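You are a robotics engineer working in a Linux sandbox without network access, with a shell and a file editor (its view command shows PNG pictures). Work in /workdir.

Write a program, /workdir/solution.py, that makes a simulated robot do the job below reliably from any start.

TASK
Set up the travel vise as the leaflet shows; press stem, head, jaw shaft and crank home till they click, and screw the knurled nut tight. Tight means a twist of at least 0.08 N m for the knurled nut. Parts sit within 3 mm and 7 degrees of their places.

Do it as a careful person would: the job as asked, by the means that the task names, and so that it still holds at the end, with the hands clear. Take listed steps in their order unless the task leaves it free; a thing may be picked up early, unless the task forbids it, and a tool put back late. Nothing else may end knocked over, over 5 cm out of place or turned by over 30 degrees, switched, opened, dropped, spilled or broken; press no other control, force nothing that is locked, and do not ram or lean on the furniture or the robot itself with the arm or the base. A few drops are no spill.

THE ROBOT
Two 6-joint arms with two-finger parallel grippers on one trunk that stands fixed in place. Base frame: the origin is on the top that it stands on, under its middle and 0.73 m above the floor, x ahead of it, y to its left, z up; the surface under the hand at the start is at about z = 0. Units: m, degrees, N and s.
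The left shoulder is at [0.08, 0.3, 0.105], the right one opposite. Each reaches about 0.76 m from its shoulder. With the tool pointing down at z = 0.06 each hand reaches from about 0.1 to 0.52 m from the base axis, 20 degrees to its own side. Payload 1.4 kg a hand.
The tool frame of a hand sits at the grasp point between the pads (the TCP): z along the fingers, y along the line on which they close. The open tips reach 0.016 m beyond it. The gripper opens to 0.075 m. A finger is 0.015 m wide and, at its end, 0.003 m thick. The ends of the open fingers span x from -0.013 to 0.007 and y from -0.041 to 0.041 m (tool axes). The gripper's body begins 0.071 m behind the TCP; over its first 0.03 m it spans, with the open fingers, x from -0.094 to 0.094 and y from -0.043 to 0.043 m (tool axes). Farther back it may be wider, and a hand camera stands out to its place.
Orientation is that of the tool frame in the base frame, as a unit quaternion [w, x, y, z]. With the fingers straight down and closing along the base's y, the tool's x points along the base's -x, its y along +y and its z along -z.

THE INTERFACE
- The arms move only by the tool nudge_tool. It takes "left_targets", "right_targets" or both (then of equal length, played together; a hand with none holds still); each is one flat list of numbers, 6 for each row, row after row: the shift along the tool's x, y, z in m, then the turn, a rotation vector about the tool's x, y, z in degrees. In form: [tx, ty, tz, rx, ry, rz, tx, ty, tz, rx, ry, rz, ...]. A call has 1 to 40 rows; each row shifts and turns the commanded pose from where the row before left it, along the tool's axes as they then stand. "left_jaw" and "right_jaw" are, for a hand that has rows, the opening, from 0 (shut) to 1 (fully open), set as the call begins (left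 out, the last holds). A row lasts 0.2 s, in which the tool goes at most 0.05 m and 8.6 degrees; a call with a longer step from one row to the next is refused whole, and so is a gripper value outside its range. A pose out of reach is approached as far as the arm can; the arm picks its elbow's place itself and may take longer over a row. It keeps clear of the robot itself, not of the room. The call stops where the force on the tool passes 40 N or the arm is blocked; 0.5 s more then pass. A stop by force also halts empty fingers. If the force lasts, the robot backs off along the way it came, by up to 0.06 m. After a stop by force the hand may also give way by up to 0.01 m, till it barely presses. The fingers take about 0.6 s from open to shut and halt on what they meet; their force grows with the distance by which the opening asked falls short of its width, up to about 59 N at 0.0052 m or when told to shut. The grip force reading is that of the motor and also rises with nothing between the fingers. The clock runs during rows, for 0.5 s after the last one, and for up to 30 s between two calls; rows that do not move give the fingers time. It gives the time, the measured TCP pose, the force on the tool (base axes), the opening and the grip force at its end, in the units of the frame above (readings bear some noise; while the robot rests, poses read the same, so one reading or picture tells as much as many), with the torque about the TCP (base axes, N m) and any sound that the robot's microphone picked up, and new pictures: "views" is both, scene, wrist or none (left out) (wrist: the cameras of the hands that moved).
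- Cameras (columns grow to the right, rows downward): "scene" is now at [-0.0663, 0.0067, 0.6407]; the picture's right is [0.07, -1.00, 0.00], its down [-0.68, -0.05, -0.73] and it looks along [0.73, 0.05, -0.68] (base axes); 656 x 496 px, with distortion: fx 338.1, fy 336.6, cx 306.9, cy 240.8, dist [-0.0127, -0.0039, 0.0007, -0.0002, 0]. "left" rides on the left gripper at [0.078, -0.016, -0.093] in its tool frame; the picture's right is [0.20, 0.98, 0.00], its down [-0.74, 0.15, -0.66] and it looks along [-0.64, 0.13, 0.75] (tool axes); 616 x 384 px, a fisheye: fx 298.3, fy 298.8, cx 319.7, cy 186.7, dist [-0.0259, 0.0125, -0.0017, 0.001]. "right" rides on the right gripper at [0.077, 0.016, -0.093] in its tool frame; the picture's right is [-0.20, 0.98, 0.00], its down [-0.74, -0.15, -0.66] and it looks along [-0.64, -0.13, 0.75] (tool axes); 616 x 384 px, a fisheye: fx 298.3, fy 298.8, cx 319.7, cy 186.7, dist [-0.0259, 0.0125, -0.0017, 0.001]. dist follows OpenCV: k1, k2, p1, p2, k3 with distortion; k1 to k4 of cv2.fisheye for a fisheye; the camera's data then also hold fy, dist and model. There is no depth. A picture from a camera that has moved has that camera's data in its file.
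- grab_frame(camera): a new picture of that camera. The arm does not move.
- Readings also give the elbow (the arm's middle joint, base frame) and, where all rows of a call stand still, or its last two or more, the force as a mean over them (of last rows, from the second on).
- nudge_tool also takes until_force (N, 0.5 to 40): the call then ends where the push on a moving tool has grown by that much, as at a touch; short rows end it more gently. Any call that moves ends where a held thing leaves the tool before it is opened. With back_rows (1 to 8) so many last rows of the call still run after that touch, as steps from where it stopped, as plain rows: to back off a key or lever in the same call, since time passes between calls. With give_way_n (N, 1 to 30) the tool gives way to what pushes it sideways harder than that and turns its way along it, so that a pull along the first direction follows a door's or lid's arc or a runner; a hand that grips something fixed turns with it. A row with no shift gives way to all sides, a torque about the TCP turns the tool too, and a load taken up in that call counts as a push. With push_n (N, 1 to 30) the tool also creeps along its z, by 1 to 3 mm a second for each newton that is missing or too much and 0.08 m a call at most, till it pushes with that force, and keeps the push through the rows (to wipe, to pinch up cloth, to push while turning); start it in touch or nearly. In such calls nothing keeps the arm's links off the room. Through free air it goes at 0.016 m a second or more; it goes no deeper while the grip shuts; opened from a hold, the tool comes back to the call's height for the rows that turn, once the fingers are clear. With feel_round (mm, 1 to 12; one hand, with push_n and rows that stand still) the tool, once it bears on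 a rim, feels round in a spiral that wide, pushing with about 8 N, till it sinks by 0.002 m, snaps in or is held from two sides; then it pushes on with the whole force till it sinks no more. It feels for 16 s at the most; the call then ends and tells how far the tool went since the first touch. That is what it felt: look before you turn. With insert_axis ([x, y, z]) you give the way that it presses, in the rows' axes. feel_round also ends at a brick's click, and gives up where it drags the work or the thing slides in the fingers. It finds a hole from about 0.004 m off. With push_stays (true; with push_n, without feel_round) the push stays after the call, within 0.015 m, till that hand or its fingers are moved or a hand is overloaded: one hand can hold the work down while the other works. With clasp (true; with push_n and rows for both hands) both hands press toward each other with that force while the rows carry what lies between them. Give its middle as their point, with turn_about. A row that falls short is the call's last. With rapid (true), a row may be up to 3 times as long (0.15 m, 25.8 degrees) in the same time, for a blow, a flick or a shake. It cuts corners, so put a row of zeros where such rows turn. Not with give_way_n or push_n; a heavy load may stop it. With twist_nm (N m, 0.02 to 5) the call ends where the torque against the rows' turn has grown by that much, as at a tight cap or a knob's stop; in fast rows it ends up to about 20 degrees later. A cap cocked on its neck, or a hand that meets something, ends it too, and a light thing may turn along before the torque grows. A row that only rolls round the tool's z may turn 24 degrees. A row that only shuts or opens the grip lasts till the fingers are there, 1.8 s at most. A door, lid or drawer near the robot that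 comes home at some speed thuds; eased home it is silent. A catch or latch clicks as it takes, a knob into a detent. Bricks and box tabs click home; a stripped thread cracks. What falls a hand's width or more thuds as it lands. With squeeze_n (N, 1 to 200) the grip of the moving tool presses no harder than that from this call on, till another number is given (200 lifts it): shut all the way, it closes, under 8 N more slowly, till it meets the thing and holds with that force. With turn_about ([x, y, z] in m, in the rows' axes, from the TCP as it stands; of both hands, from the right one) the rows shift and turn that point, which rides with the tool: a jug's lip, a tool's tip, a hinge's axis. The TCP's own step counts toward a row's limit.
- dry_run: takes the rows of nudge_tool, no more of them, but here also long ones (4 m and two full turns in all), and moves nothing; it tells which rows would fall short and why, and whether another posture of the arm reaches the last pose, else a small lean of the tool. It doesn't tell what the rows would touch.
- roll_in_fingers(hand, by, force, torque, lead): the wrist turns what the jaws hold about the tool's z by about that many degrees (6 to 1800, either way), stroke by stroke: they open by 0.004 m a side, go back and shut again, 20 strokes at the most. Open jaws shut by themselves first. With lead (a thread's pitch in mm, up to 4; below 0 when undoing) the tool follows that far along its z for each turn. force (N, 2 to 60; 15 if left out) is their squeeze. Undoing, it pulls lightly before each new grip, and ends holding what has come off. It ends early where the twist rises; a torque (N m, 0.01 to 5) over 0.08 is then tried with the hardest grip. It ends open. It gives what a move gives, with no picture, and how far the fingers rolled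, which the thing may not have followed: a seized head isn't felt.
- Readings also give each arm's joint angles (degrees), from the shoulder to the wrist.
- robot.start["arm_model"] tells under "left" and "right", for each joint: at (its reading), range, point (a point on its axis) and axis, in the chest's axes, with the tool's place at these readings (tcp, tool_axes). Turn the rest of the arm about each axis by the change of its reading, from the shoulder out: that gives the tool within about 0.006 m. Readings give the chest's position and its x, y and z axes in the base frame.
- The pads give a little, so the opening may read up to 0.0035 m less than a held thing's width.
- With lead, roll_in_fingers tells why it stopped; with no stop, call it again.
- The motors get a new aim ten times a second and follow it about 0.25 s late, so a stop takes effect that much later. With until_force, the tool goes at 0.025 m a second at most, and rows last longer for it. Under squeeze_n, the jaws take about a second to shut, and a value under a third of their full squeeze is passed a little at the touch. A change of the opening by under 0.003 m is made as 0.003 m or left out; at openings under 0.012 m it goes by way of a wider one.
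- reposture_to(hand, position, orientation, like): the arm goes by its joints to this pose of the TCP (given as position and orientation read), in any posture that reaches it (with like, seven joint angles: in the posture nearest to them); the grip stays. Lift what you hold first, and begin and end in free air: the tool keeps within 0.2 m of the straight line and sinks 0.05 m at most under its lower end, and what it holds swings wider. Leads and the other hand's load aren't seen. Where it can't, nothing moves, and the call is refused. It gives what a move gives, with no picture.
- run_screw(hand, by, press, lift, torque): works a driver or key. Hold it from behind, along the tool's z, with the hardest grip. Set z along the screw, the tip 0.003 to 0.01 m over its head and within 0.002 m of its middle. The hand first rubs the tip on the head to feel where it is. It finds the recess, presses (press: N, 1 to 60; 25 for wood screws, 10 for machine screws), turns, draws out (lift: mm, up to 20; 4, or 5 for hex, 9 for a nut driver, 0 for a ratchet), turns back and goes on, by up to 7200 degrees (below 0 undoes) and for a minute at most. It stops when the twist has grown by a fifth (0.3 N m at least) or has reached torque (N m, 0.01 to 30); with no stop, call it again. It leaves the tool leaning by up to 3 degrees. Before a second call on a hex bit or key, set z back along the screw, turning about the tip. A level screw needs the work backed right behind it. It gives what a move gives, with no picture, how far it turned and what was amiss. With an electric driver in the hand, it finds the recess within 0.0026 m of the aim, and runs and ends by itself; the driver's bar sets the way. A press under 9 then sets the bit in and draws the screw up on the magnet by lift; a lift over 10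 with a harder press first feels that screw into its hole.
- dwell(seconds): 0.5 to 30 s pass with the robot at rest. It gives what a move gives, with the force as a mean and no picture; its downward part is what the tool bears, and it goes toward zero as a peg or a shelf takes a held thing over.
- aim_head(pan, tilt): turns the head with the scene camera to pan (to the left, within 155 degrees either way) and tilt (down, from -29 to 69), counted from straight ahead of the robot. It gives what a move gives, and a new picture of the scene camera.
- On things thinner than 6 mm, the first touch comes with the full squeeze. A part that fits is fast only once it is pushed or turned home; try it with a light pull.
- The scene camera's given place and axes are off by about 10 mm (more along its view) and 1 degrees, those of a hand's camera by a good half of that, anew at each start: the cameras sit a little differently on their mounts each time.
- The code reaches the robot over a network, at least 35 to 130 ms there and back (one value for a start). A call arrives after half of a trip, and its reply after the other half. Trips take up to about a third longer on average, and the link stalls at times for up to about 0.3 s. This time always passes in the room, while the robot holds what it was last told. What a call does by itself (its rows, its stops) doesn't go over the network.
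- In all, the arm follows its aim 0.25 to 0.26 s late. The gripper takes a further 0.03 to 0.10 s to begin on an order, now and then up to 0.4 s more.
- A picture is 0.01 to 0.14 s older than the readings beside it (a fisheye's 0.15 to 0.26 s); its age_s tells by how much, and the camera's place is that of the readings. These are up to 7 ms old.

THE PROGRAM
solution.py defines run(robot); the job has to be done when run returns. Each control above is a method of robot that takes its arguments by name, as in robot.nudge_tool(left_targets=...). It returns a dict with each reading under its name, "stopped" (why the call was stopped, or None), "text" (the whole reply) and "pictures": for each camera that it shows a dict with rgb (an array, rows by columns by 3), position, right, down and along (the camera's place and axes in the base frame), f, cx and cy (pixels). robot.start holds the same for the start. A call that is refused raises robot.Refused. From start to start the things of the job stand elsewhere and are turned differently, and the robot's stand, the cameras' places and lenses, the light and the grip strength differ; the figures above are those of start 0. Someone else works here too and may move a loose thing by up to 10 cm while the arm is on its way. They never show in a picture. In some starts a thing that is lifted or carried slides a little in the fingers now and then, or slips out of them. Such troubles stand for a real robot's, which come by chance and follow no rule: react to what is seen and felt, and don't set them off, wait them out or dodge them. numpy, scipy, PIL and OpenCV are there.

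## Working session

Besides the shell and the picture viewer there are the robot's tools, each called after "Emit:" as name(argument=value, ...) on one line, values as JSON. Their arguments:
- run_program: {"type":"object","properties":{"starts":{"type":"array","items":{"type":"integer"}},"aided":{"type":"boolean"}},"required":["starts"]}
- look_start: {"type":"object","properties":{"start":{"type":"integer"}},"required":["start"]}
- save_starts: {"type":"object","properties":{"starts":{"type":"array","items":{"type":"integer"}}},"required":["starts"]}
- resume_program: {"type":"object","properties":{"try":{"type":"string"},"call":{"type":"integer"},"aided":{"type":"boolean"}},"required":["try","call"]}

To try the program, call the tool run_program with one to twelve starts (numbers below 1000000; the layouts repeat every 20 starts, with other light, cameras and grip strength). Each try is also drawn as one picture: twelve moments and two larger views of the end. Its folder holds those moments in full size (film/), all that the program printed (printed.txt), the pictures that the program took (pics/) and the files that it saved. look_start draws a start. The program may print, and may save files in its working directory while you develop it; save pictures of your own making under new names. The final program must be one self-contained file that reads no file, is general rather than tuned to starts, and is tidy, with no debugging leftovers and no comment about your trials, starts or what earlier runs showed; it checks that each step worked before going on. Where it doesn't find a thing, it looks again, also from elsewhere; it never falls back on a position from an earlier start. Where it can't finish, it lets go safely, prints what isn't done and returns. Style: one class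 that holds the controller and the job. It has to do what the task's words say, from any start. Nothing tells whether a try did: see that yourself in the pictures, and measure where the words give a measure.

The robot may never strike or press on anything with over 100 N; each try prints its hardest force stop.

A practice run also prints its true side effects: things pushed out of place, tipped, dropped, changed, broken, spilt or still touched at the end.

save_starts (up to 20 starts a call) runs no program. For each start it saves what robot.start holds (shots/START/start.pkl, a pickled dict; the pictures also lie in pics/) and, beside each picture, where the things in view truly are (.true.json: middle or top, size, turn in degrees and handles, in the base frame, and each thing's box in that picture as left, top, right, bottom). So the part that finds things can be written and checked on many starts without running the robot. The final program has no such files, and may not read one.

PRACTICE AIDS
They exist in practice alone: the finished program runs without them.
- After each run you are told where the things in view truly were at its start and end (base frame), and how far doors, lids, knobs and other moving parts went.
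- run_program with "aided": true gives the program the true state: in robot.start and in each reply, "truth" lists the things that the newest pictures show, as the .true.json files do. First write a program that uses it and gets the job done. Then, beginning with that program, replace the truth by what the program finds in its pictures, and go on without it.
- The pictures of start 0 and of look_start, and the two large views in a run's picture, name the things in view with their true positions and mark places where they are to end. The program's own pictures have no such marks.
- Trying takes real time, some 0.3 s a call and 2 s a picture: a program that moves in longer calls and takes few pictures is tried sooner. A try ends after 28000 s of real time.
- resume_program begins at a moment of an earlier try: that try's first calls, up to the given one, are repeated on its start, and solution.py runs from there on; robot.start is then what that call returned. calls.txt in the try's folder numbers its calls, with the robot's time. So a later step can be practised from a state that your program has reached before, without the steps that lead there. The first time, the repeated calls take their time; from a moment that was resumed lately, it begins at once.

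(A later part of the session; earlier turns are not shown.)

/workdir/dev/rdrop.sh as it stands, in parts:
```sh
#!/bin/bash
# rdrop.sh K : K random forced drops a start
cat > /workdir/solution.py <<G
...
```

Emit:
run_program(starts=[20,21,22,23,24,25,26,27,28,29,33,35], aided=true)

```text
start 20: the program ran to its end; ended at 2675 s after 1491 calls; force stops 0; side effects: none; picture: runs/052_start20/film.png
truly, at the start (base frame, m): vise pedestal middle [0.458, -0.019, 0.016], turned -177.0 degrees; brass sleeve middle [0.467, 0.079, 0.018], turned -114.0 degrees; bobbin rest middle [0.292, 0.137, 0.023], turned 70.0 degrees; sight screen middle [0.45, -0.23, 0.033], turned 129.0 degrees; square stem middle [0.485, 0.17, 0.06], turned -90.0 degrees; vise head middle [0.345, -0.186, 0.011], turned -93.0 degrees; jaw shaft middle [0.305, -0.03, 0.024], turned 90.0 degrees; rotary crank middle [0.421, 0.211, 0.008], turned 131.0 degrees; knurled nut middle [0.373, -0.12, 0.007], turned -169.0 degrees; sun gear middle [0.39, 0.315, 0.021], turned -80.0 degrees; crank knob middle [0.318, 0.312, 0.01], turned -90.0 degrees; planet gear middle [0.475, 0.325, 0.006], turned -67.0 degrees; planet gear middle [0.405, 0.39, 0.006], turned -44.0 degrees; crank arm middle [0.314, 0.397, 0.009], turned -102.0 degrees; planet gear middle [0.485, 0.405, 0.006], turned -90.0 degrees; pin cap middle [0.303, 0.49, 0.006], turned -90.0 degrees
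truly, at the end (base frame, m): vise pedestal middle [0.201, -0.096, 0.016], turned -79.0 degrees; brass sleeve middle [0.195, -0.062, 0.05], turned 100.0 degrees; bobbin rest middle [0.206, -0.125, 0.089], turned -80.0 degrees; sight screen middle [0.224, -0.114, 0.113], turned -80.0 degrees; vise head middle [0.195, -0.062, 0.129], turned -78.0 degrees; jaw shaft middle [0.201, -0.093, 0.134], turned 16.0 degrees; rotary crank middle [0.188, -0.03, 0.12], turned 40.0 degrees; knurled nut middle [0.038, -0.127, 0.007], turned 160.0 degrees; crank arm middle [0.314, 0.397, 0.009], turned -102.0 degrees; crank knob middle [0.318, 0.312, 0.01], turned -90.0 degrees; pin cap middle [0.303, 0.49, 0.006], turned -90.0 degrees; sun gear middle [0.39, 0.315, 0.021], turned -80.0 degrees; planet gear middle [0.405, 0.39, 0.006], turned -44.0 degrees; pin cap middle [0.299, 0.545, 0.006], turned -90.0 degrees; planet gear middle [0.475, 0.325, 0.006], turned -67.0 degrees; gear base middle [0.41, 0.54, 0.018], turned -90.0 degrees
trouble: dropped
trouble: the pedestal was not found
trouble: the pedestal was not found
the pedestal is in place
trouble: dropped
the stem is in place
trouble: dropped
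trouble: the sleeve does not sit in the fingers as it should
the sleeve is in place
the rest is in place
the screen is in place
trouble: stopped in row 6 (right hand): the held thing left the tool; the commanded pose is now the measured one
the head is in place
the shaft is in place
the crank is in place
trouble: dropped
trouble: the nut was not found
trouble: the nut was not found
trouble: the nut was not found
trouble: the nut was not found
trouble: the nut was not found
trouble: the nut was not found
trouble: the nut was not found
trouble: the nut was not found
trouble: the nut was not found
not done: nut

start 21: the program ran to its end; ended at 1380 s after 1041 calls; force stops 0; side effects: none; picture: runs/052_start21/film.png
truly, at the start (base frame, m): vise pedestal middle [0.139, -0.016, 0.016], turned -90.0 degrees; brass sleeve middle [0.205, 0.293, 0.018], turned 168.0 degrees; bobbin rest middle [0.212, -0.185, 0.023], turned -19.0 degrees; sight screen middle [0.335, -0.294, 0.033], turned -4.0 degrees; square stem middle [0.435, 0.22, 0.06], turned -90.0 degrees; vise head middle [0.399, -0.115, 0.011], turned -121.0 degrees; jaw shaft middle [0.255, 0.02, 0.024], turned 90.0 degrees; rotary crank middle [0.295, 0.127, 0.008], turned 48.0 degrees; knurled nut middle [0.254, -0.106, 0.007], turned -123.0 degrees; sun gear middle [0.34, 0.365, 0.021], turned -80.0 degrees; planet gear middle [0.425, 0.375, 0.006], turned -67.0 degrees; crank knob middle [0.268, 0.362, 0.01], turned -90.0 degrees; planet gear middle [0.355, 0.44, 0.006], turned -44.0 degrees; planet gear middle [0.435, 0.455, 0.006], turned -90.0 degrees; crank arm middle [0.264, 0.447, 0.009], turned -102.0 degrees; pin cap middle [0.253, 0.54, 0.006], turned -90.0 degrees
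truly, at the end (base frame, m): vise pedestal middle [0.18, -0.094, 0.016], turned -77.0 degrees; brass sleeve middle [0.173, -0.06, 0.05], turned 13.0 degrees; bobbin rest middle [0.187, -0.122, 0.089], turned -77.0 degrees; sight screen middle [0.204, -0.11, 0.113], turned -77.0 degrees; vise head middle [0.173, -0.06, 0.129], turned -80.0 degrees; jaw shaft middle [0.178, -0.091, 0.134], turned 13.0 degrees; rotary crank middle [0.167, -0.027, 0.12], turned 21.0 degrees; knurled nut middle [0.173, -0.06, 0.151], turned -87.0 degrees; crank knob middle [0.268, 0.362, 0.01], turned -90.0 degrees; sun gear middle [0.34, 0.365, 0.021], turned -80.0 degrees; crank arm middle [0.264, 0.447, 0.009], turned -102.0 degrees; planet gear middle [0.355, 0.44, 0.006], turned -44.0 degrees; pin cap middle [0.253, 0.54, 0.006], turned -90.0 degrees; planet gear middle [0.425, 0.375, 0.006], turned -67.0 degrees; planet gear middle [0.435, 0.455, 0.006], turned -90.0 degrees; pin cap middle [0.249, 0.595, 0.006], turned -90.0 degrees
trouble: dropped
the pedestal is in place
the stem is in place
the sleeve is in place
the rest is in place
trouble: dropped
the screen is in place
trouble: stopped in row 38 (right hand): the held thing left the tool; the commanded pose is now the measured one
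trouble: stopped in row 9 (right hand): the held thing left the tool; the commanded pose is now the measured one
the head is in place
trouble: dropped
the shaft is in place
the crank is in place
the nut is in place
the vise is set up

start 22: the program ran to its end; ended at 1667 s after 1309 calls; force stops 0; side effects: none; picture: runs/052_start22/film.png
truly, at the start (base frame, m): vise pedestal middle [0.393, -0.033, 0.016], turned -35.0 degrees; brass sleeve middle [0.391, 0.251, 0.018], turned 13.0 degrees; bobbin rest middle [0.338, -0.212, 0.023], turned -55.0 degrees; sight screen middle [0.135, 0.04, 0.033], turned -113.0 degrees; square stem middle [0.435, 0.22, 0.06], turned -90.0 degrees; vise head middle [0.336, 0.147, 0.011], turned -147.0 degrees; jaw shaft middle [0.255, 0.02, 0.024], turned 90.0 degrees; rotary crank middle [0.225, 0.168, 0.008], turned -1.0 degrees; knurled nut middle [0.415, 0.14, 0.007], turned -155.0 degrees; sun gear middle [0.34, 0.365, 0.021], turned -80.0 degrees; planet gear middle [0.425, 0.375, 0.006], turned -67.0 degrees; crank knob middle [0.268, 0.362, 0.01], turned -90.0 degrees; planet gear middle [0.355, 0.44, 0.006], turned -44.0 degrees; planet gear middle [0.435, 0.455, 0.006], turned -90.0 degrees; crank arm middle [0.264, 0.447, 0.009], turned -102.0 degrees; pin cap middle [0.253, 0.54, 0.006], turned -90.0 degrees
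truly, at the end (base frame, m): vise pedestal middle [0.183, -0.095, 0.016], turned -77.0 degrees; brass sleeve middle [0.175, -0.061, 0.05], turned 12.0 degrees; bobbin rest middle [0.19, -0.124, 0.089], turned -77.0 degrees; sight screen middle [0.206, -0.112, 0.113], turned -77.0 degrees; square stem middle [0.175, -0.061, 0.066], turned 13.0 degrees; vise head middle [0.175, -0.061, 0.129], turned -80.0 degrees; jaw shaft middle [0.181, -0.093, 0.134], turned 10.0 degrees; rotary crank middle [0.17, -0.029, 0.12], turned 19.0 degrees; knurled nut middle [0.175, -0.061, 0.151], turned -156.0 degrees; crank knob middle [0.268, 0.362, 0.01], turned -90.0 degrees; crank arm middle [0.264, 0.447, 0.009], turned -102.0 degrees; sun gear middle [0.34, 0.365, 0.021], turned -80.0 degrees; planet gear middle [0.355, 0.44, 0.006], turned -44.0 degrees; pin cap middle [0.253, 0.54, 0.006], turned -90.0 degrees; planet gear middle [0.425, 0.375, 0.006], turned -67.0 degrees; planet gear middle [0.435, 0.455, 0.006], turned -90.0 degrees
trouble: dropped
the pedestal is in place
trouble: stopped in row 25 (left hand): the held thing left the tool; the commanded pose is now the measured one
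the stem is in place
the sleeve is in place
the rest is in place
the screen is in place
the head is in place
the shaft is in place
trouble: dropped
the crank is in place
trouble: dropped
the nut is in place
the vise is set up

start 23: the program ran to its end; ended at 1747 s after 1311 calls; force stops 0; side effects: none; picture: runs/052_start23/film.png
truly, at the start (base frame, m): vise pedestal middle [0.185, -0.028, 0.016], turned -113.0 degrees; brass sleeve middle [0.499, -0.01, 0.018], turned -8.0 degrees; bobbin rest middle [0.264, -0.191, 0.023], turned -32.0 degrees; sight screen middle [0.432, -0.277, 0.033], turned 17.0 degrees; square stem middle [0.485, 0.17, 0.06], turned -90.0 degrees; vise head middle [0.375, -0.047, 0.011], turned -46.0 degrees; jaw shaft middle [0.305, -0.03, 0.024], turned 90.0 degrees; rotary crank middle [0.359, 0.174, 0.008], turned -30.0 degrees; knurled nut middle [0.198, 0.198, 0.007], turned 132.0 degrees; sun gear middle [0.39, 0.315, 0.021], turned -80.0 degrees; crank knob middle [0.318, 0.312, 0.01], turned -90.0 degrees; planet gear middle [0.475, 0.325, 0.006], turned -67.0 degrees; planet gear middle [0.405, 0.39, 0.006], turned -44.0 degrees; crank arm middle [0.314, 0.397, 0.009], turned -102.0 degrees; planet gear middle [0.485, 0.405, 0.006], turned -90.0 degrees; pin cap middle [0.303, 0.49, 0.006], turned -90.0 degrees
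truly, at the end (base frame, m): vise pedestal middle [0.19, -0.098, 0.016], turned -76.0 degrees; brass sleeve middle [0.182, -0.064, 0.05], turned -76.0 degrees; bobbin rest middle [0.197, -0.126, 0.089], turned -77.0 degrees; sight screen middle [0.213, -0.115, 0.113], turned -77.0 degrees; square stem middle [0.182, -0.064, 0.066], turned -167.0 degrees; vise head middle [0.182, -0.064, 0.129], turned -78.0 degrees; jaw shaft middle [0.189, -0.095, 0.134], turned 147.0 degrees; rotary crank middle [0.176, -0.031, 0.12], turned 26.0 degrees; knurled nut middle [0.182, -0.064, 0.151], turned 82.0 degrees; crank arm middle [0.314, 0.397, 0.009], turned -102.0 degrees; crank knob middle [0.318, 0.312, 0.01], turned -90.0 degrees; pin cap middle [0.303, 0.49, 0.006], turned -90.0 degrees; sun gear middle [0.39, 0.315, 0.021], turned -80.0 degrees; planet gear middle [0.405, 0.39, 0.006], turned -44.0 degrees; pin cap middle [0.299, 0.545, 0.006], turned -90.0 degrees; gear base middle [0.41, 0.54, 0.018], turned -90.0 degrees
trouble: dropped
the pedestal is in place
the stem is in place
trouble: dropped
the sleeve is in place
the rest is in place
trouble: dropped
the screen is in place
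trouble: dropped
the head is in place
the shaft is in place
trouble: stopped in row 5 (right hand): the held thing left the tool; the commanded pose is now the measured one
the crank is in place
the nut is in place
the vise is set up

start 24: the program ran to its end; ended at 2969 s after 2359 calls; force stops 0; side effects: none; picture: runs/052_start24/film.png
truly, at the start (base frame, m): vise pedestal middle [0.193, 0.167, 0.016], turned 31.0 degrees; brass sleeve middle [0.453, 0.081, 0.018], turned 71.0 degrees; bobbin rest middle [0.186, -0.026, 0.023], turned 47.0 degrees; sight screen middle [0.436, -0.209, 0.033], turned -83.0 degrees; square stem middle [0.485, 0.22, 0.06], turned -90.0 degrees; vise head middle [0.463, 0.003, 0.011], turned -110.0 degrees; jaw shaft middle [0.305, 0.02, 0.024], turned 90.0 degrees; rotary crank middle [0.261, 0.328, 0.008], turned -99.0 degrees; knurled nut middle [0.365, -0.056, 0.007], turned 91.0 degrees; sun gear middle [0.39, 0.365, 0.021], turned -80.0 degrees; crank knob middle [0.318, 0.362, 0.01], turned -90.0 degrees; planet gear middle [0.475, 0.375, 0.006], turned -67.0 degrees; planet gear middle [0.405, 0.44, 0.006], turned -44.0 degrees; crank arm middle [0.314, 0.447, 0.009], turned -102.0 degrees; planet gear middle [0.485, 0.455, 0.006], turned -90.0 degrees; pin cap middle [0.303, 0.54, 0.006], turned -90.0 degrees
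truly, at the end (base frame, m): vise pedestal middle [0.182, -0.094, 0.016], turned -80.0 degrees; brass sleeve middle [0.177, -0.06, 0.05], turned 9.0 degrees; bobbin rest middle [0.185, -0.123, 0.089], turned -83.0 degrees; sight screen middle [0.203, -0.113, 0.113], turned -83.0 degrees; square stem middle [0.177, -0.06, 0.066], turned -173.0 degrees; vise head middle [0.177, -0.06, 0.129], turned -80.0 degrees; jaw shaft middle [0.182, -0.091, 0.134], turned 11.0 degrees; rotary crank middle [0.171, -0.027, 0.12], turned 124.0 degrees; knurled nut middle [0.309, -0.099, 0.007], turned -166.0 degrees; crank knob middle [0.318, 0.362, 0.01], turned -90.0 degrees; crank arm middle [0.314, 0.447, 0.009], turned -102.0 degrees; sun gear middle [0.39, 0.365, 0.021], turned -80.0 degrees; pin cap middle [0.303, 0.54, 0.006], turned -90.0 degrees; planet gear middle [0.405, 0.44, 0.006], turned -44.0 degrees; planet gear middle [0.475, 0.375, 0.006], turned -67.0 degrees; planet gear middle [0.485, 0.455, 0.006], turned -90.0 degrees
trouble: dropped
the pedestal is in place
the stem is in place
the sleeve is in place
the rest is in place
the screen is in place
the head is in place
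trouble: dropped
the shaft is in place
trouble: dropped
the crank is in place
trouble: dropped
trouble: the nut could not be taken
trouble: a pose was out of reach
trouble: the nut could not be taken
trouble: the nut could not be taken
trouble: the nut could not be taken
trouble: the nut could not be taken
trouble: the nut could not be taken
trouble: the nut could not be taken
trouble: the nut could not be taken
not done: nut

start 25: the program ran to its end; ended at 1803 s after 1338 calls; force stops 0; side effects: none; picture: runs/052_start25/film.png
truly, at the start (base frame, m): vise pedestal middle [0.433, -0.068, 0.016], turned 78.0 degrees; brass sleeve middle [0.462, 0.052, 0.018], turned 66.0 degrees; bobbin rest middle [0.201, -0.099, 0.023], turned -94.0 degrees; sight screen middle [0.386, -0.276, 0.033], turned 68.0 degrees; square stem middle [0.485, 0.12, 0.06], turned -90.0 degrees; vise head middle [0.359, 0.189, 0.011], turned -136.0 degrees; jaw shaft middle [0.305, -0.08, 0.024], turned 90.0 degrees; rotary crank middle [0.329, 0.066, 0.008], turned 112.0 degrees; knurled nut middle [0.222, 0.012, 0.007], turned -79.0 degrees; sun gear middle [0.39, 0.265, 0.021], turned -80.0 degrees; planet gear middle [0.405, 0.34, 0.006], turned -44.0 degrees; crank knob middle [0.318, 0.262, 0.01], turned -90.0 degrees; planet gear middle [0.475, 0.275, 0.006], turned -67.0 degrees; crank arm middle [0.314, 0.347, 0.009], turned -102.0 degrees; planet gear middle [0.485, 0.355, 0.006], turned -90.0 degrees; pin cap middle [0.303, 0.44, 0.006], turned -90.0 degrees
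truly, at the end (base frame, m): vise pedestal middle [0.196, -0.095, 0.016], turned -77.0 degrees; brass sleeve middle [0.188, -0.061, 0.05], turned -167.0 degrees; bobbin rest middle [0.202, -0.123, 0.089], turned -78.0 degrees; sight screen middle [0.219, -0.112, 0.113], turned -78.0 degrees; square stem middle [0.188, -0.061, 0.066], turned -168.0 degrees; vise head middle [0.188, -0.061, 0.129], turned -81.0 degrees; jaw shaft middle [0.193, -0.093, 0.134], turned 11.0 degrees; rotary crank middle [0.183, -0.028, 0.12], turned 60.0 degrees; knurled nut middle [0.188, -0.061, 0.151], turned -128.0 degrees; pin cap middle [0.303, 0.44, 0.006], turned -90.0 degrees; crank arm middle [0.314, 0.347, 0.009], turned -102.0 degrees; pin cap middle [0.299, 0.495, 0.006], turned -90.0 degrees; crank knob middle [0.318, 0.262, 0.01], turned -90.0 degrees; planet gear middle [0.405, 0.34, 0.006], turned -44.0 degrees; sun gear middle [0.39, 0.265, 0.021], turned -80.0 degrees; gear base middle [0.41, 0.49, 0.018], turned -90.0 degrees
trouble: dropped
the pedestal is in place
trouble: dropped
the stem is in place
trouble: dropped
the sleeve is in place
the rest is in place
trouble: dropped
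the screen is in place
the head is in place
the shaft is in place
the crank is in place
the nut is in place
the vise is set up

start 26: the program ran to its end; ended at 1854 s after 1354 calls; force stops 0; side effects: none; picture: runs/052_start26/film.png
truly, at the start (base frame, m): vise pedestal middle [0.416, -0.072, 0.016], turned 96.0 degrees; brass sleeve middle [0.266, 0.072, 0.018], turned -66.0 degrees; bobbin rest middle [0.399, -0.241, 0.023], turned 132.0 degrees; sight screen middle [0.153, -0.041, 0.033], turned -40.0 degrees; square stem middle [0.485, 0.17, 0.06], turned -90.0 degrees; vise head middle [0.27, 0.23, 0.011], turned -92.0 degrees; jaw shaft middle [0.305, -0.03, 0.024], turned 90.0 degrees; rotary crank middle [0.382, 0.083, 0.008], turned -15.0 degrees; knurled nut middle [0.292, -0.13, 0.007], turned -90.0 degrees; sun gear middle [0.39, 0.315, 0.021], turned -80.0 degrees; crank knob middle [0.318, 0.312, 0.01], turned -90.0 degrees; planet gear middle [0.475, 0.325, 0.006], turned -67.0 degrees; planet gear middle [0.405, 0.39, 0.006], turned -44.0 degrees; crank arm middle [0.314, 0.397, 0.009], turned -102.0 degrees; planet gear middle [0.485, 0.405, 0.006], turned -90.0 degrees; pin cap middle [0.303, 0.49, 0.006], turned -90.0 degrees
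truly, at the end (base frame, m): vise pedestal middle [0.183, -0.093, 0.016], turned -84.0 degrees; brass sleeve middle [0.179, -0.059, 0.05], turned -84.0 degrees; bobbin rest middle [0.184, -0.122, 0.089], turned -85.0 degrees; sight screen middle [0.203, -0.113, 0.113], turned -85.0 degrees; vise head middle [0.179, -0.059, 0.129], turned -87.0 degrees; jaw shaft middle [0.181, -0.091, 0.134], turned 52.0 degrees; rotary crank middle [0.177, -0.026, 0.12], turned 166.0 degrees; knurled nut middle [0.179, -0.059, 0.151], turned 127.0 degrees; crank arm middle [0.314, 0.397, 0.009], turned -102.0 degrees; crank knob middle [0.318, 0.312, 0.01], turned -90.0 degrees; pin cap middle [0.303, 0.49, 0.006], turned -90.0 degrees; sun gear middle [0.39, 0.315, 0.021], turned -80.0 degrees; planet gear middle [0.405, 0.39, 0.006], turned -44.0 degrees; pin cap middle [0.299, 0.545, 0.006], turned -90.0 degrees; gear base middle [0.41, 0.54, 0.018], turned -90.0 degrees; planet gear middle [0.475, 0.325, 0.006], turned -67.0 degrees
the pedestal is in place
the stem is in place
the sleeve is in place
the rest is in place
the screen is in place
trouble: dropped
the head is in place
trouble: dropped
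the shaft is in place
trouble: dropped
the crank is in place
trouble: dropped
the nut is in place
the vise is set up

start 27: the program ran to its end; ended at 2018 s after 1520 calls; force stops 0; side effects: none; picture: runs/052_start27/film.png
truly, at the start (base frame, m): vise pedestal middle [0.372, 0.131, 0.016], turned 74.0 degrees; brass sleeve middle [0.505, 0.243, 0.018], turned -29.0 degrees; bobbin rest middle [0.353, -0.148, 0.023], turned -14.0 degrees; sight screen middle [0.203, -0.043, 0.033], turned -88.0 degrees; square stem middle [0.485, 0.17, 0.06], turned -90.0 degrees; vise head middle [0.363, -0.02, 0.011], turned -174.0 degrees; jaw shaft middle [0.305, -0.03, 0.024], turned 90.0 degrees; rotary crank middle [0.489, 0.045, 0.008], turned 8.0 degrees; knurled nut middle [0.236, 0.065, 0.007], turned -6.0 degrees; sun gear middle [0.39, 0.315, 0.021], turned -80.0 degrees; crank knob middle [0.318, 0.312, 0.01], turned -90.0 degrees; planet gear middle [0.475, 0.325, 0.006], turned -67.0 degrees; planet gear middle [0.405, 0.39, 0.006], turned -44.0 degrees; crank arm middle [0.314, 0.397, 0.009], turned -102.0 degrees; planet gear middle [0.485, 0.405, 0.006], turned -90.0 degrees; pin cap middle [0.303, 0.49, 0.006], turned -90.0 degrees
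truly, at the end (base frame, m): vise pedestal middle [0.199, -0.092, 0.016], turned -72.0 degrees; brass sleeve middle [0.188, -0.059, 0.05], turned 107.0 degrees; bobbin rest middle [0.206, -0.121, 0.089], turned -74.0 degrees; sight screen middle [0.222, -0.108, 0.113], turned -74.0 degrees; vise head middle [0.188, -0.059, 0.129], turned -77.0 degrees; jaw shaft middle [0.196, -0.09, 0.134], turned 173.0 degrees; rotary crank middle [0.18, -0.027, 0.12], turned 149.0 degrees; knurled nut middle [0.188, -0.06, 0.151], turned -53.0 degrees; crank arm middle [0.314, 0.397, 0.009], turned -102.0 degrees; crank knob middle [0.318, 0.312, 0.01], turned -90.0 degrees; pin cap middle [0.303, 0.49, 0.006], turned -90.0 degrees; sun gear middle [0.39, 0.315, 0.021], turned -80.0 degrees; planet gear middle [0.405, 0.39, 0.006], turned -44.0 degrees; pin cap middle [0.299, 0.545, 0.006], turned -90.0 degrees; gear base middle [0.41, 0.54, 0.018], turned -90.0 degrees; planet gear middle [0.485, 0.405, 0.006], turned -90.0 degrees
trouble: dropped
the pedestal is in place
trouble: dropped
the stem is in place
trouble: dropped
trouble: stopped in row 6 (left hand): the held thing left the tool; the commanded pose is now the measured one
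the sleeve is in place
trouble: dropped
the rest is in place
the screen is in place
the head is in place
trouble: stopped in row 1 (right hand): the held thing left the tool; the commanded pose is now the measured one
the shaft is in place
the crank is in place
the nut is in place
the vise is set up

start 28: the program ran to its end; ended at 1920 s after 1079 calls; force stops 0; side effects: none; picture: runs/052_start28/film.png
truly, at the start (base frame, m): vise pedestal middle [0.43, -0.117, 0.016], turned 46.0 degrees; brass sleeve middle [0.404, -0.243, 0.018], turned -12.0 degrees; bobbin rest middle [0.278, -0.329, 0.023], turned -78.0 degrees; sight screen middle [0.495, -0.361, 0.033], turned -24.0 degrees; square stem middle [0.485, 0.12, 0.06], turned -90.0 degrees; vise head middle [0.303, 0.141, 0.011], turned -11.0 degrees; jaw shaft middle [0.305, -0.08, 0.024], turned 90.0 degrees; rotary crank middle [0.552, 0.2, 0.008], turned -114.0 degrees; knurled nut middle [0.214, -0.015, 0.007], turned -163.0 degrees; sun gear middle [0.39, 0.265, 0.021], turned -80.0 degrees; planet gear middle [0.405, 0.34, 0.006], turned -44.0 degrees; planet gear middle [0.475, 0.275, 0.006], turned -67.0 degrees; crank knob middle [0.318, 0.262, 0.01], turned -90.0 degrees; crank arm middle [0.314, 0.347, 0.009], turned -102.0 degrees; planet gear middle [0.485, 0.355, 0.006], turned -90.0 degrees; pin cap middle [0.303, 0.44, 0.006], turned -90.0 degrees
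truly, at the end (base frame, m): vise pedestal middle [0.198, -0.082, 0.016], turned -73.0 degrees; brass sleeve middle [0.188, -0.049, 0.05], turned 108.0 degrees; bobbin rest middle [0.208, -0.11, 0.089], turned -72.0 degrees; sight screen middle [0.224, -0.097, 0.113], turned -72.0 degrees; vise head middle [0.189, -0.049, 0.129], turned -72.0 degrees; jaw shaft middle [0.218, -0.138, 0.094], turned -14.0 degrees; rotary crank middle [0.552, 0.2, 0.008], turned -114.0 degrees; knurled nut middle [0.425, 0.006, 0.007], turned -162.0 degrees; crank arm middle [0.314, 0.347, 0.009], turned -102.0 degrees; pin cap middle [0.303, 0.44, 0.006], turned -90.0 degrees; pin cap middle [0.299, 0.495, 0.006], turned -90.0 degrees; crank knob middle [0.318, 0.262, 0.01], turned -90.0 degrees; planet gear middle [0.405, 0.34, 0.006], turned -44.0 degrees; sun gear middle [0.39, 0.265, 0.021], turned -80.0 degrees; gear base middle [0.41, 0.49, 0.018], turned -90.0 degrees; planet gear middle [0.485, 0.355, 0.006], turned -90.0 degrees
the pedestal is in place
the stem is in place
the sleeve is in place
the rest is in place
trouble: dropped
the screen is in place
trouble: dropped
the head is in place
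trouble: dropped
trouble: the shaft was not found
trouble: the shaft was not found
trouble: the shaft was not found
trouble: the shaft was not found
trouble: the shaft was not found
trouble: the shaft was not found
trouble: the shaft was not found
trouble: the shaft was not found
trouble: the shaft was not found
not done: shaft, crank, nut

start 29: the program ran to its end; ended at 2918 s after 2129 calls; force stops 0; side effects: none; picture: runs/052_start29/film.png
truly, at the start (base frame, m): vise pedestal middle [0.301, 0.178, 0.016], turned 144.0 degrees; brass sleeve middle [0.411, 0.047, 0.018], turned -69.0 degrees; bobbin rest middle [0.202, -0.222, 0.023], turned 30.0 degrees; sight screen middle [0.512, -0.342, 0.033], turned 72.0 degrees; square stem middle [0.485, 0.17, 0.06], turned -90.0 degrees; vise head middle [0.506, 0.241, 0.011], turned -67.0 degrees; jaw shaft middle [0.305, -0.03, 0.024], turned 90.0 degrees; rotary crank middle [0.472, 0.101, 0.008], turned -120.0 degrees; knurled nut middle [0.391, -0.116, 0.007], turned 144.0 degrees; sun gear middle [0.39, 0.315, 0.021], turned -80.0 degrees; crank knob middle [0.318, 0.312, 0.01], turned -90.0 degrees; planet gear middle [0.475, 0.325, 0.006], turned -67.0 degrees; planet gear middle [0.405, 0.39, 0.006], turned -44.0 degrees; crank arm middle [0.314, 0.397, 0.009], turned -102.0 degrees; planet gear middle [0.485, 0.405, 0.006], turned -90.0 degrees; pin cap middle [0.303, 0.49, 0.006], turned -90.0 degrees
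truly, at the end (base frame, m): vise pedestal middle [0.207, -0.09, 0.016], turned -76.0 degrees; brass sleeve middle [0.198, -0.056, 0.05], turned 103.0 degrees; bobbin rest middle [0.213, -0.119, 0.089], turned -77.0 degrees; sight screen middle [0.23, -0.107, 0.113], turned -77.0 degrees; vise head middle [0.198, -0.057, 0.129], turned -78.0 degrees; jaw shaft middle [0.205, -0.088, 0.134], turned 13.0 degrees; rotary crank middle [0.192, -0.024, 0.12], turned 23.0 degrees; knurled nut middle [0.198, -0.057, 0.151], turned 111.0 degrees; crank arm middle [0.314, 0.397, 0.009], turned -102.0 degrees; crank knob middle [0.318, 0.312, 0.01], turned -90.0 degrees; pin cap middle [0.303, 0.49, 0.006], turned -90.0 degrees; sun gear middle [0.39, 0.315, 0.021], turned -80.0 degrees; planet gear middle [0.405, 0.39, 0.006], turned -44.0 degrees; pin cap middle [0.299, 0.545, 0.006], turned -90.0 degrees; gear base middle [0.41, 0.54, 0.018], turned -90.0 degrees; planet gear middle [0.475, 0.325, 0.006], turned -67.0 degrees
trouble: dropped
the pedestal is in place
trouble: dropped
the stem is in place
trouble: dropped
the sleeve is in place
the rest is in place
the screen is in place
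the head is in place
the shaft is in place
the crank is in place
trouble: dropped
trouble: the nut did not go in
trouble: the nut did not go in
trouble: the nut did not go in
the nut is in place
the vise is set up

start 33: the program ran to its end; ended at 1610 s after 884 calls; force stops 0; side effects: none; picture: runs/052_start33/film.png
truly, at the start (base frame, m): vise pedestal middle [0.128, -0.008, 0.016], turned 77.0 degrees; brass sleeve middle [0.303, -0.043, 0.018], turned -54.0 degrees; bobbin rest middle [0.378, -0.267, 0.023], turned -89.0 degrees; sight screen middle [0.403, -0.03, 0.033], turned -140.0 degrees; square stem middle [0.435, 0.22, 0.06], turned -90.0 degrees; vise head middle [0.331, 0.101, 0.011], turned -163.0 degrees; jaw shaft middle [0.255, 0.02, 0.024], turned 90.0 degrees; rotary crank middle [0.223, 0.193, 0.008], turned 39.0 degrees; knurled nut middle [0.16, 0.099, 0.007], turned -81.0 degrees; sun gear middle [0.34, 0.365, 0.021], turned -80.0 degrees; planet gear middle [0.425, 0.375, 0.006], turned -67.0 degrees; crank knob middle [0.268, 0.362, 0.01], turned -90.0 degrees; planet gear middle [0.355, 0.44, 0.006], turned -44.0 degrees; planet gear middle [0.435, 0.455, 0.006], turned -90.0 degrees; crank arm middle [0.264, 0.447, 0.009], turned -102.0 degrees; pin cap middle [0.253, 0.54, 0.006], turned -90.0 degrees
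truly, at the end (base frame, m): vise pedestal middle [0.189, -0.088, 0.016], turned -74.0 degrees; brass sleeve middle [0.179, -0.055, 0.05], turned 14.0 degrees; bobbin rest middle [0.197, -0.116, 0.089], turned -75.0 degrees; sight screen middle [0.213, -0.104, 0.113], turned -74.0 degrees; vise head middle [0.179, -0.055, 0.129], turned -74.0 degrees; jaw shaft middle [0.221, -0.15, 0.062], turned 111.0 degrees; rotary crank middle [0.223, 0.193, 0.008], turned 39.0 degrees; knurled nut middle [0.16, 0.099, 0.007], turned -81.0 degrees; crank knob middle [0.268, 0.362, 0.01], turned -90.0 degrees; crank arm middle [0.264, 0.447, 0.009], turned -102.0 degrees; sun gear middle [0.34, 0.365, 0.021], turned -80.0 degrees; planet gear middle [0.355, 0.44, 0.006], turned -44.0 degrees; pin cap middle [0.253, 0.54, 0.006], turned -90.0 degrees; planet gear middle [0.425, 0.375, 0.006], turned -67.0 degrees; pin cap middle [0.249, 0.595, 0.006], turned -90.0 degrees; planet gear middle [0.435, 0.455, 0.006], turned -90.0 degrees
trouble: dropped
the pedestal is in place
the stem is in place
the sleeve is in place
the rest is in place
the screen is in place
the head is in place
trouble: dropped
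trouble: the shaft was not found
trouble: the shaft was not found
trouble: the shaft was not found
trouble: the shaft was not found
trouble: the shaft was not found
trouble: the shaft was not found
trouble: the shaft was not found
trouble: the shaft was not found
trouble: the shaft was not found
not done: shaft, crank, nut

start 35: the program ran to its end; ended at 2377 s after 1766 calls; force stops 0; side effects: none; picture: runs/052_start35/film.png
truly, at the start (base frame, m): vise pedestal middle [0.446, -0.103, 0.016], turned -96.0 degrees; brass sleeve middle [0.427, 0.056, 0.018], turned 149.0 degrees; bobbin rest middle [0.454, -0.46, 0.023], turned -14.0 degrees; sight screen middle [0.319, -0.324, 0.033], turned 177.0 degrees; square stem middle [0.485, 0.07, 0.06], turned -90.0 degrees; vise head middle [0.537, 0.161, 0.011], turned 172.0 degrees; jaw shaft middle [0.305, -0.13, 0.024], turned 90.0 degrees; rotary crank middle [0.312, 0.003, 0.008], turned 137.0 degrees; knurled nut middle [0.293, -0.235, 0.007], turned 69.0 degrees; planet gear middle [0.405, 0.29, 0.006], turned -44.0 degrees; sun gear middle [0.39, 0.215, 0.021], turned -80.0 degrees; crank arm middle [0.314, 0.297, 0.009], turned -102.0 degrees; planet gear middle [0.485, 0.305, 0.006], turned -90.0 degrees; planet gear middle [0.475, 0.225, 0.006], turned -67.0 degrees; crank knob middle [0.318, 0.212, 0.01], turned -90.0 degrees; pin cap middle [0.303, 0.39, 0.006], turned -90.0 degrees
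truly, at the end (base frame, m): vise pedestal middle [0.206, -0.099, 0.016], turned -78.0 degrees; brass sleeve middle [0.199, -0.065, 0.05], turned 102.0 degrees; bobbin rest middle [0.212, -0.127, 0.089], turned -78.0 degrees; sight screen middle [0.229, -0.116, 0.113], turned -78.0 degrees; vise head middle [0.199, -0.065, 0.129], turned -80.0 degrees; jaw shaft middle [0.205, -0.096, 0.134], turned -170.0 degrees; rotary crank middle [0.193, -0.032, 0.12], turned -177.0 degrees; knurled nut middle [0.199, -0.065, 0.151], turned -147.0 degrees; pin cap middle [0.303, 0.39, 0.006], turned -90.0 degrees; pin cap middle [0.299, 0.445, 0.006], turned -90.0 degrees; crank arm middle [0.314, 0.297, 0.009], turned -102.0 degrees; gear base middle [0.41, 0.44, 0.018], turned -90.0 degrees; crank knob middle [0.318, 0.212, 0.01], turned -90.0 degrees; planet gear middle [0.405, 0.29, 0.006], turned -44.0 degrees; sun gear middle [0.39, 0.215, 0.021], turned -80.0 degrees; planet carrier middle [0.328, 0.608, 0.004], turned -65.0 degrees
trouble: dropped
the pedestal is in place
the stem is in place
the sleeve is in place
the rest is in place
the screen is in place
trouble: dropped
the head is in place
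trouble: dropped
the shaft is in place
trouble: dropped
the crank is in place
trouble: the nut did not go in
trouble: the nut did not go in
the nut is in place
the vise is set up
```

```bash
cd /workdir; python dev/sum.py 12 | sed 's/ drive < .*//; s/ follow < .*//; s/?\{6,\}/?*/g' | grep -v "dropped$" | tr '\n' '|' | sed 's/|   *!! /!!/g; s/|   */ /g; s/forced drop/DROP/g; s/stopped in row [0-9]* ([a-z]* hand): the held thing left the tool/SLIP/g; s/ find < fetch < mount//g; s/\[T[-0-9.]*\]//g; s/ screw[^=]*=/ =/g; s/  */ /g' | tr '|' '\n' | cut -c1-900
```

```text
052_start20 R!!DROP pedestal [250. 4. 92.] ?*!!65 the pedestal was not found find < set_pedestal ?*!!103 the pedestal was not found find < set_pedestal ??? L L =set_pe(163); L L!!DROP stem [486. 175. 63.] R L 20N =stem(119); ? L!!DROP sleeve [189. -45. 167.] THUD L>!!345 the sleeve does not sit in the fingers as it should check_hold < put < fetch < mount L high212~~ =sleeve(141); L~ =rest(57); R seek =screen(81); R>!!576 SLIP ?? R> L> L seek 20N =head(158); R seek 16N =shaft(123); L> L 18N =crank(136); R!!DROP nut [182. -77. 212.] THUD ?*!!1051 the nut was not found ?*!!1101 the nut was not found ?*!!1162 the nut was not found ?*!!1215 the nut was not found ?*!!1264 the nut was not found ?*!!1317 the nut was not found ?*!!1374 the nut was not found ?*!!1427 the nut was not found ?*!!1489 the nut was not found =clear_(511) 
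052_start21 R>!!DROP rest [188. 119. 48.] L> R =set_pe(106); L 14N =stem(71); L =sleeve(64); L =rest(55); R!!DROP screen [184. -59. 170.] L =screen(75); R>!!394 SLIP R> THUD!!418 SLIP R high208 seek 20N =head(133); R!!DROP shaft [300. 22. 108.] THUD R 18N =shaft(135); R> L 16N =crank(133); R threadT =nut(266) 
052_start22 L> L L R!!DROP pedestal [351. -14. 70.] L =set_pe(125); L!!145 SLIP L> L seek L 20N =stem(161); L high216~ =sleeve(71); L~ seek =rest(67); L =screen(53); L> L high219~ 18N =head(100); R high202 seek 16N =shaft(117); R>!!DROP crank [231. 167. 68.] L 14N =crank(134); L>!!DROP nut [428. 80. 27.] ???? L> L> R> L> R seek threadT =nut(478) 
052_start23 L>!!DROP rest [276. 215. 61.] R =set_pe(59); L seek 16N =stem(81); R!!DROP sleeve [249. -22. 135.] THUD R high226 =sleeve(112); L> L> R =rest(134); R!!DROP screen [ 248. -100. 142.] THUD NONE R> R> L~ =screen(193); R>!!DROP head [376. -48. 69.] L> R> R high218 seek 18N =head(177); R 16N =shaft(105); R>!!879 SLIP L> L 18N =crank(164); R seek threadT =nut(283) 
052_start24 L> L!!DROP pedestal [186. -50. 70.] R? R =set_pe(98); L 20N =stem(93); L high213 seek =sleeve(119); L~ seek =rest(80); R seek =screen(106); R> L 24N =head(113); R!!DROP shaft [276. -94. 171.] THUD ?* NONE R high200 16N =shaft(192); L>!!DROP crank [308. 322. 77.] L> L> L 14N =crank(181); NONE!!DROP nut [286. 139. 67.] ?* NONE NONE NONE NONE NONE?* NONE!!1196 the nut could not be taken fetch < mount NONE NONE NONE!!1263 a pose was out of reach NONE NONE NONE NONE NONE NONE!!1423 the nut could not be taken fetch < mount NONE NONE NONE NONE NONE NONE!!1575 the nut could not be taken fetch < mount NONE NONE NONE NONE NONE NONE!!1725 the nut could not be taken fetch < mount NONE NONE NONE NONE NONE NONE!!1883 the nut could not be taken fetch < mount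 NONE NONE NONE NONE NONE NONE!!2035 the nut could not be taken fetch < mount NONE NONE NONE NONE NONE NONE!!2193 the nut could not be 
052_start25 L>!!DROP rest [205. -24. 57.] L> L> L =set_pe(136); L!!DROP stem [470. 118. 64.] R L 20N =stem(110); L!!DROP sleeve [445. 52. 80.] L> R =sleeve(140); R> R =rest(113); R!!DROP screen [ 402. -279. 152.] THUD NONE R> R> L high200 =screen(180); L> R> L seek 20N =head(165); R seek 18N =shaft(118); L> L 18N =crank(132); R threadT =nut(241) 
052_start26 R> R =set_pe(70); L L 20N =stem(101); L seek =sleeve(88); R high201 =rest(88); R =screen(70); L>!!DROP head [328. 209. 43.] L> L seek 20N =head(158); R!!DROP shaft [ 272. -111. 162.] THUD ?* NONE R high234 14N =shaft(181); R>!!DROP crank [373. 99. 58.] L> L seek 16N =crank(180); R!!DROP nut [244. -82. 162.] THUD ?* NONE R> L> R threadT =nut(415) 
052_start27 L> L!!DROP pedestal [186. -61. 58.] L =set_pe(92); L!!DROP stem [451. 161. 77.] ???? R L 20N =stem(130); L!!DROP sleeve [276. -19. 145.] THUD NONE L> L> L>!!361 SLIP L> R seek seek =sleeve(329); L!!DROP rest [ 296. -144. 144.] THUD L seek =rest(116); L~ seek seek =screen(172); L> L high219 seek 24N =head(121); R!!982 SLIP ?* R 16N =shaft(138); R> L 18N =crank(132); R seek threadT =nut(287) 
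052_start28 L> R R =set_pe(77); L 6N =stem(75); R seek =sleeve(136); R high200 seek =rest(71); R!!DROP screen [181. -52. 144.] ?? L> L> L =screen(115); R>!!DROP head [180. 187. 65.] L seek 20N =head(149); R!!DROP shaft [ 214. -129. 158.] ?*!!693 the shaft was not found ?*!!741 the shaft was not found ?*!!789 the shaft was not found ?*!!837 the shaft was not found ?*!!885 the shaft was not found ?*!!933 the shaft was not found ?*!!981 the shaft was not found ?*!!1029 the shaft was not found ?*!!1077 the shaft was not found =clear_(454) 
052_start29 NONE R> L!!DROP pedestal [198. -46. 71.] L =set_pe(122); L!!DROP stem [389. 68. 70.] ?? NONE???? L seek L 20N =stem(171); L!!DROP sleeve [196. -42. 178.] THUD NONE???? L> L> L high211 =sleeve(211); ???? R =rest(76); R =screen(67); L> L 22N =head(110); R high256 seek 16N =shaft(108); L> L seek 18N =crank(139); R!!DROP nut [260. -60. 150.] THUD ?* R> R> R seek threadF seek threadF seek threadF!!1322 the nut did not go in engage < insert < insert < mount R high205 seek threadF seek threadF seek threadF!!1549 the nut did not go in engage < insert < insert < mount R seek threadF seek threadF seek threadF!!1766 the nut did not go in engage < insert < insert < mount L> L> R seek threadT =nut(1122) 
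052_start33 L R!!DROP pedestal [127. -41. 56.] L =set_pe(68); L L 20N =stem(96); R seek =sleeve(117); R high201 =rest(57); R =screen(63); L> L~ seek 18N =head(113); R!!DROP shaft [ 222. -107. 184.] ?*!!574 the shaft was not found ?*!!611 the shaft was not found ?*!!648 the shaft was not found ?*!!689 the shaft was not found ?*!!726 the shaft was not found ?*!!763 the shaft was not found ?*!!804 the shaft was not found ?*!!841 the shaft was not found ?*!!882 the shaft was not found =clear_(368) 
052_start35 R>!!DROP nut [ 362. -199. 33.] ?* R =set_pe(63); L 20N =stem(75); L high212~ seek =sleeve(83); R =rest(68); R =screen(50); L>!!DROP head [410. 132. 78.] L> R> R high233 seek 16N =head(174); R!!DROP shaft [ 247. -157. 184.] ?* NONE R 18N =shaft(196); L>!!DROP crank [221. 184. 36.] R> L 12N =crank(155); R> R> R> R seek threadF seek threadF seek threadF!!1197 the nut did not go in engage < insert < insert < mount R seek threadF seek threadF seek threadF!!1416 the nut did not go in engage < insert < insert < mount R> L> R threadT =nut(899) 
```

```bash
cd /workdir; grep -A70 "forced drop nut" runs/052_start24/log.txt | grep "nut True\|PLAN\|jaw" | cut -c1-150 | head -14; echo; grep -A400 "forced drop nut" runs/052_start29/log.txt | grep "nut True\|PLAN" | cut -c1-150; echo;  grep -A900 "checkpoint crank " runs/052_start35/log.txt | grep "nut True\|PLAN" | cut -c1-150; grep "nut True" runs/052_start35/log.txt | head -4 | cut -c1-150; grep -A90 "forced drop ped" runs/052_start20/log.txt | grep "pedestal True" | cut -c1-150
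```

```text
 jaw 1004 left 0 -> 0.0 9.8
 spot 1010 scene nut True nut 83 at [416.8, 440.1, 9.0] yaw 150.0 err [131.8, 359.1, 0.0] tyaw 13.0 tilt 90 0.7s
 spot 1015 scene nut True nut 75 d0.9,1.6 at [485.0, 376.8, 9.0] yaw -3.4 err [200.0, 295.8, -0.0] tyaw 13.0 tilt 90 1.1s
 spot 1021 left nut True nut 77 at [296.0, 81.2, 8.8] yaw 104.7 err [11.0, 0.2, -0.2] tyaw 13.0 tilt 90 0.9s
 spot 1023 left nut True nut 75 d0.8,0.2 at [297.1, 81.2, 8.4] yaw -65.4 err [12.1, 0.2, -0.6] tyaw 13.0 tilt 90 0.8s
PLAN nut NONE
 jaw 1035 right 0 -> 17.0 32.5
 spot 1054 right nut True nut 87 d5.1,0.2 at [370.0, -152.3, 7.1] yaw -132.2 err [12.0, -1.3, -1.9] tyaw -31.0 tilt 90 0.5s
PLAN nut NONE
 jaw 1064 right 0 -> 17.0 32.5
 spot 1083 left nut True nut 72 d1.7,0.5 at [218.0, 195.8, 8.4] yaw -114.2 err [10.0, 1.8, -0.6] tyaw -21.0 tilt 90 0.3s
PLAN nut NONE
 jaw 1098 right 0 -> 17.0 32.7
 spot 1115 right nut True nut 84 d8.7,1.6 at [407.4, -204.9, 6.5] yaw -155.4 err [13.4, -2.9, -2.5] tyaw -71.0 tilt 90 0.3s

 spot 1030 scene nut True nut 78 d0.5,2.1 at [395.0, 388.8, 9.0] yaw 125.2 err [173.0, 612.8, 0.0] tyaw 38.0 tilt 90 1.9s
 spot 1035 scene nut True nut 77 d0.8,0.0 at [473.1, 401.7, 9.0] yaw 75.8 err [251.1, 625.7, -0.0] tyaw 38.0 tilt 90 2.2s
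 spot 1043 right nut True nut 65 at [216.1, -226.5, 8.9] yaw 108.1 err [-5.9, -2.5, -0.1] tyaw 38.0 tilt 90 1.9s
 spot 1045 right nut True nut 81 at [215.0, -225.7, 9.3] yaw 123.9 err [-7.0, -1.7, 0.3] tyaw 38.0 tilt 90 0.2s
PLAN nut right grip 477 seat None cost 14.0 open 42 q [11.0, -14.0, 141.0, 52.0, 90.0, 63.0] -> [39.0, 31.0, 90.0, 59.0, 90.0, -51.0] [370.0, -107.0, 
 spot 1080 right nut True nut 89 d1.1,0.2 at [373.2, -102.4, 8.1] yaw 50.6 err [-4.8, -1.4, -0.9] tyaw -180.0 tilt 90 0.4s
PLAN nut right grip 887 seat None cost 12.1 open 42 q [21.0, 16.0, 114.0, 35.0, 52.0, -67.0] -> [7.0, 43.0, 76.0, 81.0, 88.0, 6.0] [374.0, -250.0, 4.0
 spot 1109 right nut True nut 87 d8.2,0.8 at [376.7, -248.6, 6.5] yaw -0.6 err [-7.3, -0.6, -0.5] tyaw 65.0 tilt 180 0.3s
PLAN nut right grip 88 seat 5 cost 0.9 open 42 q [13.0, 14.0, 112.0, 53.0, 110.0, 88.0] -> [61.0, -9.0, 103.0, 65.0, 90.0, 1.0] [193.0, -58.0, 147.0] 
 spot 1343 right nut True nut 87 d1.1,0.4 at [370.9, -199.2, 6.3] yaw 0.4 err [-4.1, -1.2, -0.7] tyaw 59.0 tilt 180 0.4s
PLAN nut right grip 232 seat 6 cost 0.9 open 42 q [21.0, 12.0, 115.0, 44.0, 108.0, 64.0] -> [61.0, -9.0, 103.0, 65.0, 90.0, 1.0] [193.0, -58.0, 146.0]
 spot 1568 right nut True nut 88 d1.5,0.3 at [420.0, -148.1, 6.2] yaw -0.3 err [-4.0, -0.1, -0.8] tyaw 62.0 tilt 180 0.3s
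PLAN nut right grip 376 seat 7 cost 0.9 open 42 q [25.0, 22.0, 102.0, 40.0, 103.0, 38.0] -> [61.0, -9.0, 103.0, 65.0, 90.0, 2.0] [193.0, -58.0, 146.0]
 spot 1787 left nut True nut 89 d0.7,0.4 at [319.6, 98.9, 6.6] yaw -179.2 err [-7.4, -0.1, -0.4] tyaw 62.0 tilt 180 0.2s
PLAN nut left grip 968 seat None cost 21.0 open 42 q [-48.0, -0.0, 135.0, 16.0, 61.0, -41.0] -> [-17.0, 19.0, 119.0, 63.0, 112.0, -43.0] [226.0, 153.0
 spot 1817 left nut True nut 85 d5.5,0.8 at [224.0, 152.0, 10.3] yaw -105.4 err [-11.0, 2.0, 1.3] tyaw 119.0 tilt 90 0.3s
PLAN nut left grip 887 seat None cost 11.0 open 42 q [-63.0, -7.0, 138.0, 51.0, 50.0, -93.0] -> [-23.0, 16.0, 125.0, 67.0, 101.0, -20.0] [173.0, 200.0
 spot 1851 left nut True nut 88 d2.6,0.2 at [172.4, 202.1, 7.1] yaw 0.0 err [-9.6, 3.1, 0.1] tyaw 111.0 tilt 0 0.2s
PLAN nut right grip 664 seat 9 cost 0.9 open 42 q [79.0, 51.0, 54.0, 58.0, 101.0, 32.0] -> [61.0, -8.0, 103.0, 65.0, 90.0, 3.0] [193.0, -58.0, 146.0] 
STEP nut True at [193.4, -57.7, 154.0] yaw -76.8 err [-4.6, -0.7, 3.0] tyaw 111.0 tilt 0

PLAN nut right grip 938 seat None cost 26.8 open 30 q [14.0, 35.0, 89.0, 75.0, 85.0, 16.0] -> [26.0, 25.0, 105.0, 59.0, 108.0, -63.0] [370.0, -250.0, 
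 spot 901 right nut True nut 93 d1.1,0.1 at [370.1, -251.4, 6.4] yaw 174.9 err [-9.9, -6.4, -0.6] tyaw -174.0 tilt 180 0.4s
PLAN nut right grip 936 seat None cost 26.4 open 42 q [7.0, 22.0, 102.0, 56.0, 90.0, 12.0] -> [33.0, 20.0, 105.0, 55.0, 90.0, -87.0] [370.0, -150.0, 1
 spot 943 right nut True nut 85 d1.1,0.2 at [371.4, -150.7, 6.4] yaw -175.5 err [-8.6, -6.7, -0.6] tyaw -53.0 tilt 180 0.3s
PLAN nut right grip 936 seat None cost 25.9 open 42 q [23.0, 29.0, 93.0, 59.0, 90.0, 19.0] -> [33.0, 35.0, 83.0, 62.0, 90.0, 63.0] [370.0, -50.0, 14.0
 spot 978 right nut True nut 90 d1.0,0.5 at [368.9, -50.9, 6.4] yaw 3.7 err [-7.1, -4.9, -0.6] tyaw -88.0 tilt 180 0.2s
PLAN nut right grip 232 seat 6 cost 0.9 open 42 q [42.0, 29.0, 91.0, 57.0, 110.0, 82.0] -> [61.0, -9.0, 104.0, 66.0, 92.0, 5.0] [191.0, -67.0, 146.0] 
 spot 1214 right nut True nut 89 d2.2,0.2 at [420.5, -98.3, 6.1] yaw 0.3 err [-6.5, -7.3, -0.9] tyaw -92.0 tilt 180 0.6s
PLAN nut right grip 376 seat 7 cost 0.8 open 42 q [31.0, 27.0, 94.0, 44.0, 104.0, 44.0] -> [61.0, -9.0, 104.0, 66.0, 92.0, 6.0] [192.0, -67.0, 146.0] 
 spot 1435 right nut True nut 85 d1.2,2.1 at [416.9, -0.2, 6.4] yaw -175.8 err [-4.1, -6.2, -0.6] tyaw -95.0 tilt 180 0.4s
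PLAN nut right grip 968 seat None cost 20.9 open 42 q [47.0, 26.0, 102.0, 20.0, 116.0, 35.0] -> [30.0, 30.0, 101.0, 49.0, 60.0, 90.0] [323.0, -6.0, 13
 spot 1470 right nut True nut 86 d3.3,0.2 at [323.0, -2.3, 9.2] yaw -63.3 err [-7.0, -3.3, 0.2] tyaw -150.0 tilt 90 0.6s
PLAN nut left grip 887 seat None cost 10.9 open 42 q [-46.0, 9.0, 126.0, 5.0, 99.0, 11.0] -> [-32.0, 20.0, 119.0, 67.0, 105.0, -29.0] [173.0, 150.0, 3
 spot 1505 left nut True nut 86 d4.2,0.6 at [174.2, 148.1, 7.1] yaw -0.5 err [-4.8, -0.9, 0.1] tyaw -65.0 tilt 0 0.2s
PLAN nut right grip 268 seat 0 cost 0.8 open 42 q [74.0, 41.0, 73.0, 57.0, 73.0, -59.0] -> [61.0, -9.0, 104.0, 66.0, 92.0, 6.0] [192.0, -66.0, 146.0] 
STEP nut True at [192.7, -66.5, 153.0] yaw -80.8 err [-6.3, -1.5, 2.0] tyaw -147.0 tilt 0
 spot 2 scene nut True nut 83 d0.2,0.7 at [292.0, -217.2, 6.8] yaw 4.2 err [-1.0, 17.8, -0.2] tyaw 69.0 tilt 0 0.9s
 spot 4 right nut True nut 90 d17.8,6.1 at [294.2, -221.9, 6.8] yaw -1.0 err [1.2, 13.1, -0.2] tyaw 69.0 tilt 0 0.5s
 spot 21 scene nut True nut 79 d0.8,3.2 at [491.7, 312.6, 9.0] yaw 59.8 err [152.7, 514.6, 2.0] tyaw 93.0 tilt 180 5.8s
 spot 26 scene nut True nut 72 at [478.8, 227.3, 9.0] yaw 1.0 err [139.8, 429.3, 2.0] tyaw 93.0 tilt 180 5.5s
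 spot 30 right pedestal True pede 64 d5.3,10.0 at [266.3, -17.5, 18.0] yaw -95.4 err [3.3, 7.5, -13.0] tyaw -97.0 tilt 22 1.5s
 spot 111 right pedestal True pede 66 d5.1,16.9 at [264.1, -21.5, 18.1] yaw 83.9 err [1.1, 3.5, -12.9] tyaw -97.0 tilt 22 0.6s
 spot 113 right pedestal True pede 62 d13.9,4.5 at [259.4, -26.4, 29.6] yaw 82.8 err [-3.6, -1.4, -1.4] tyaw -97.0 tilt 22 1.1s
```

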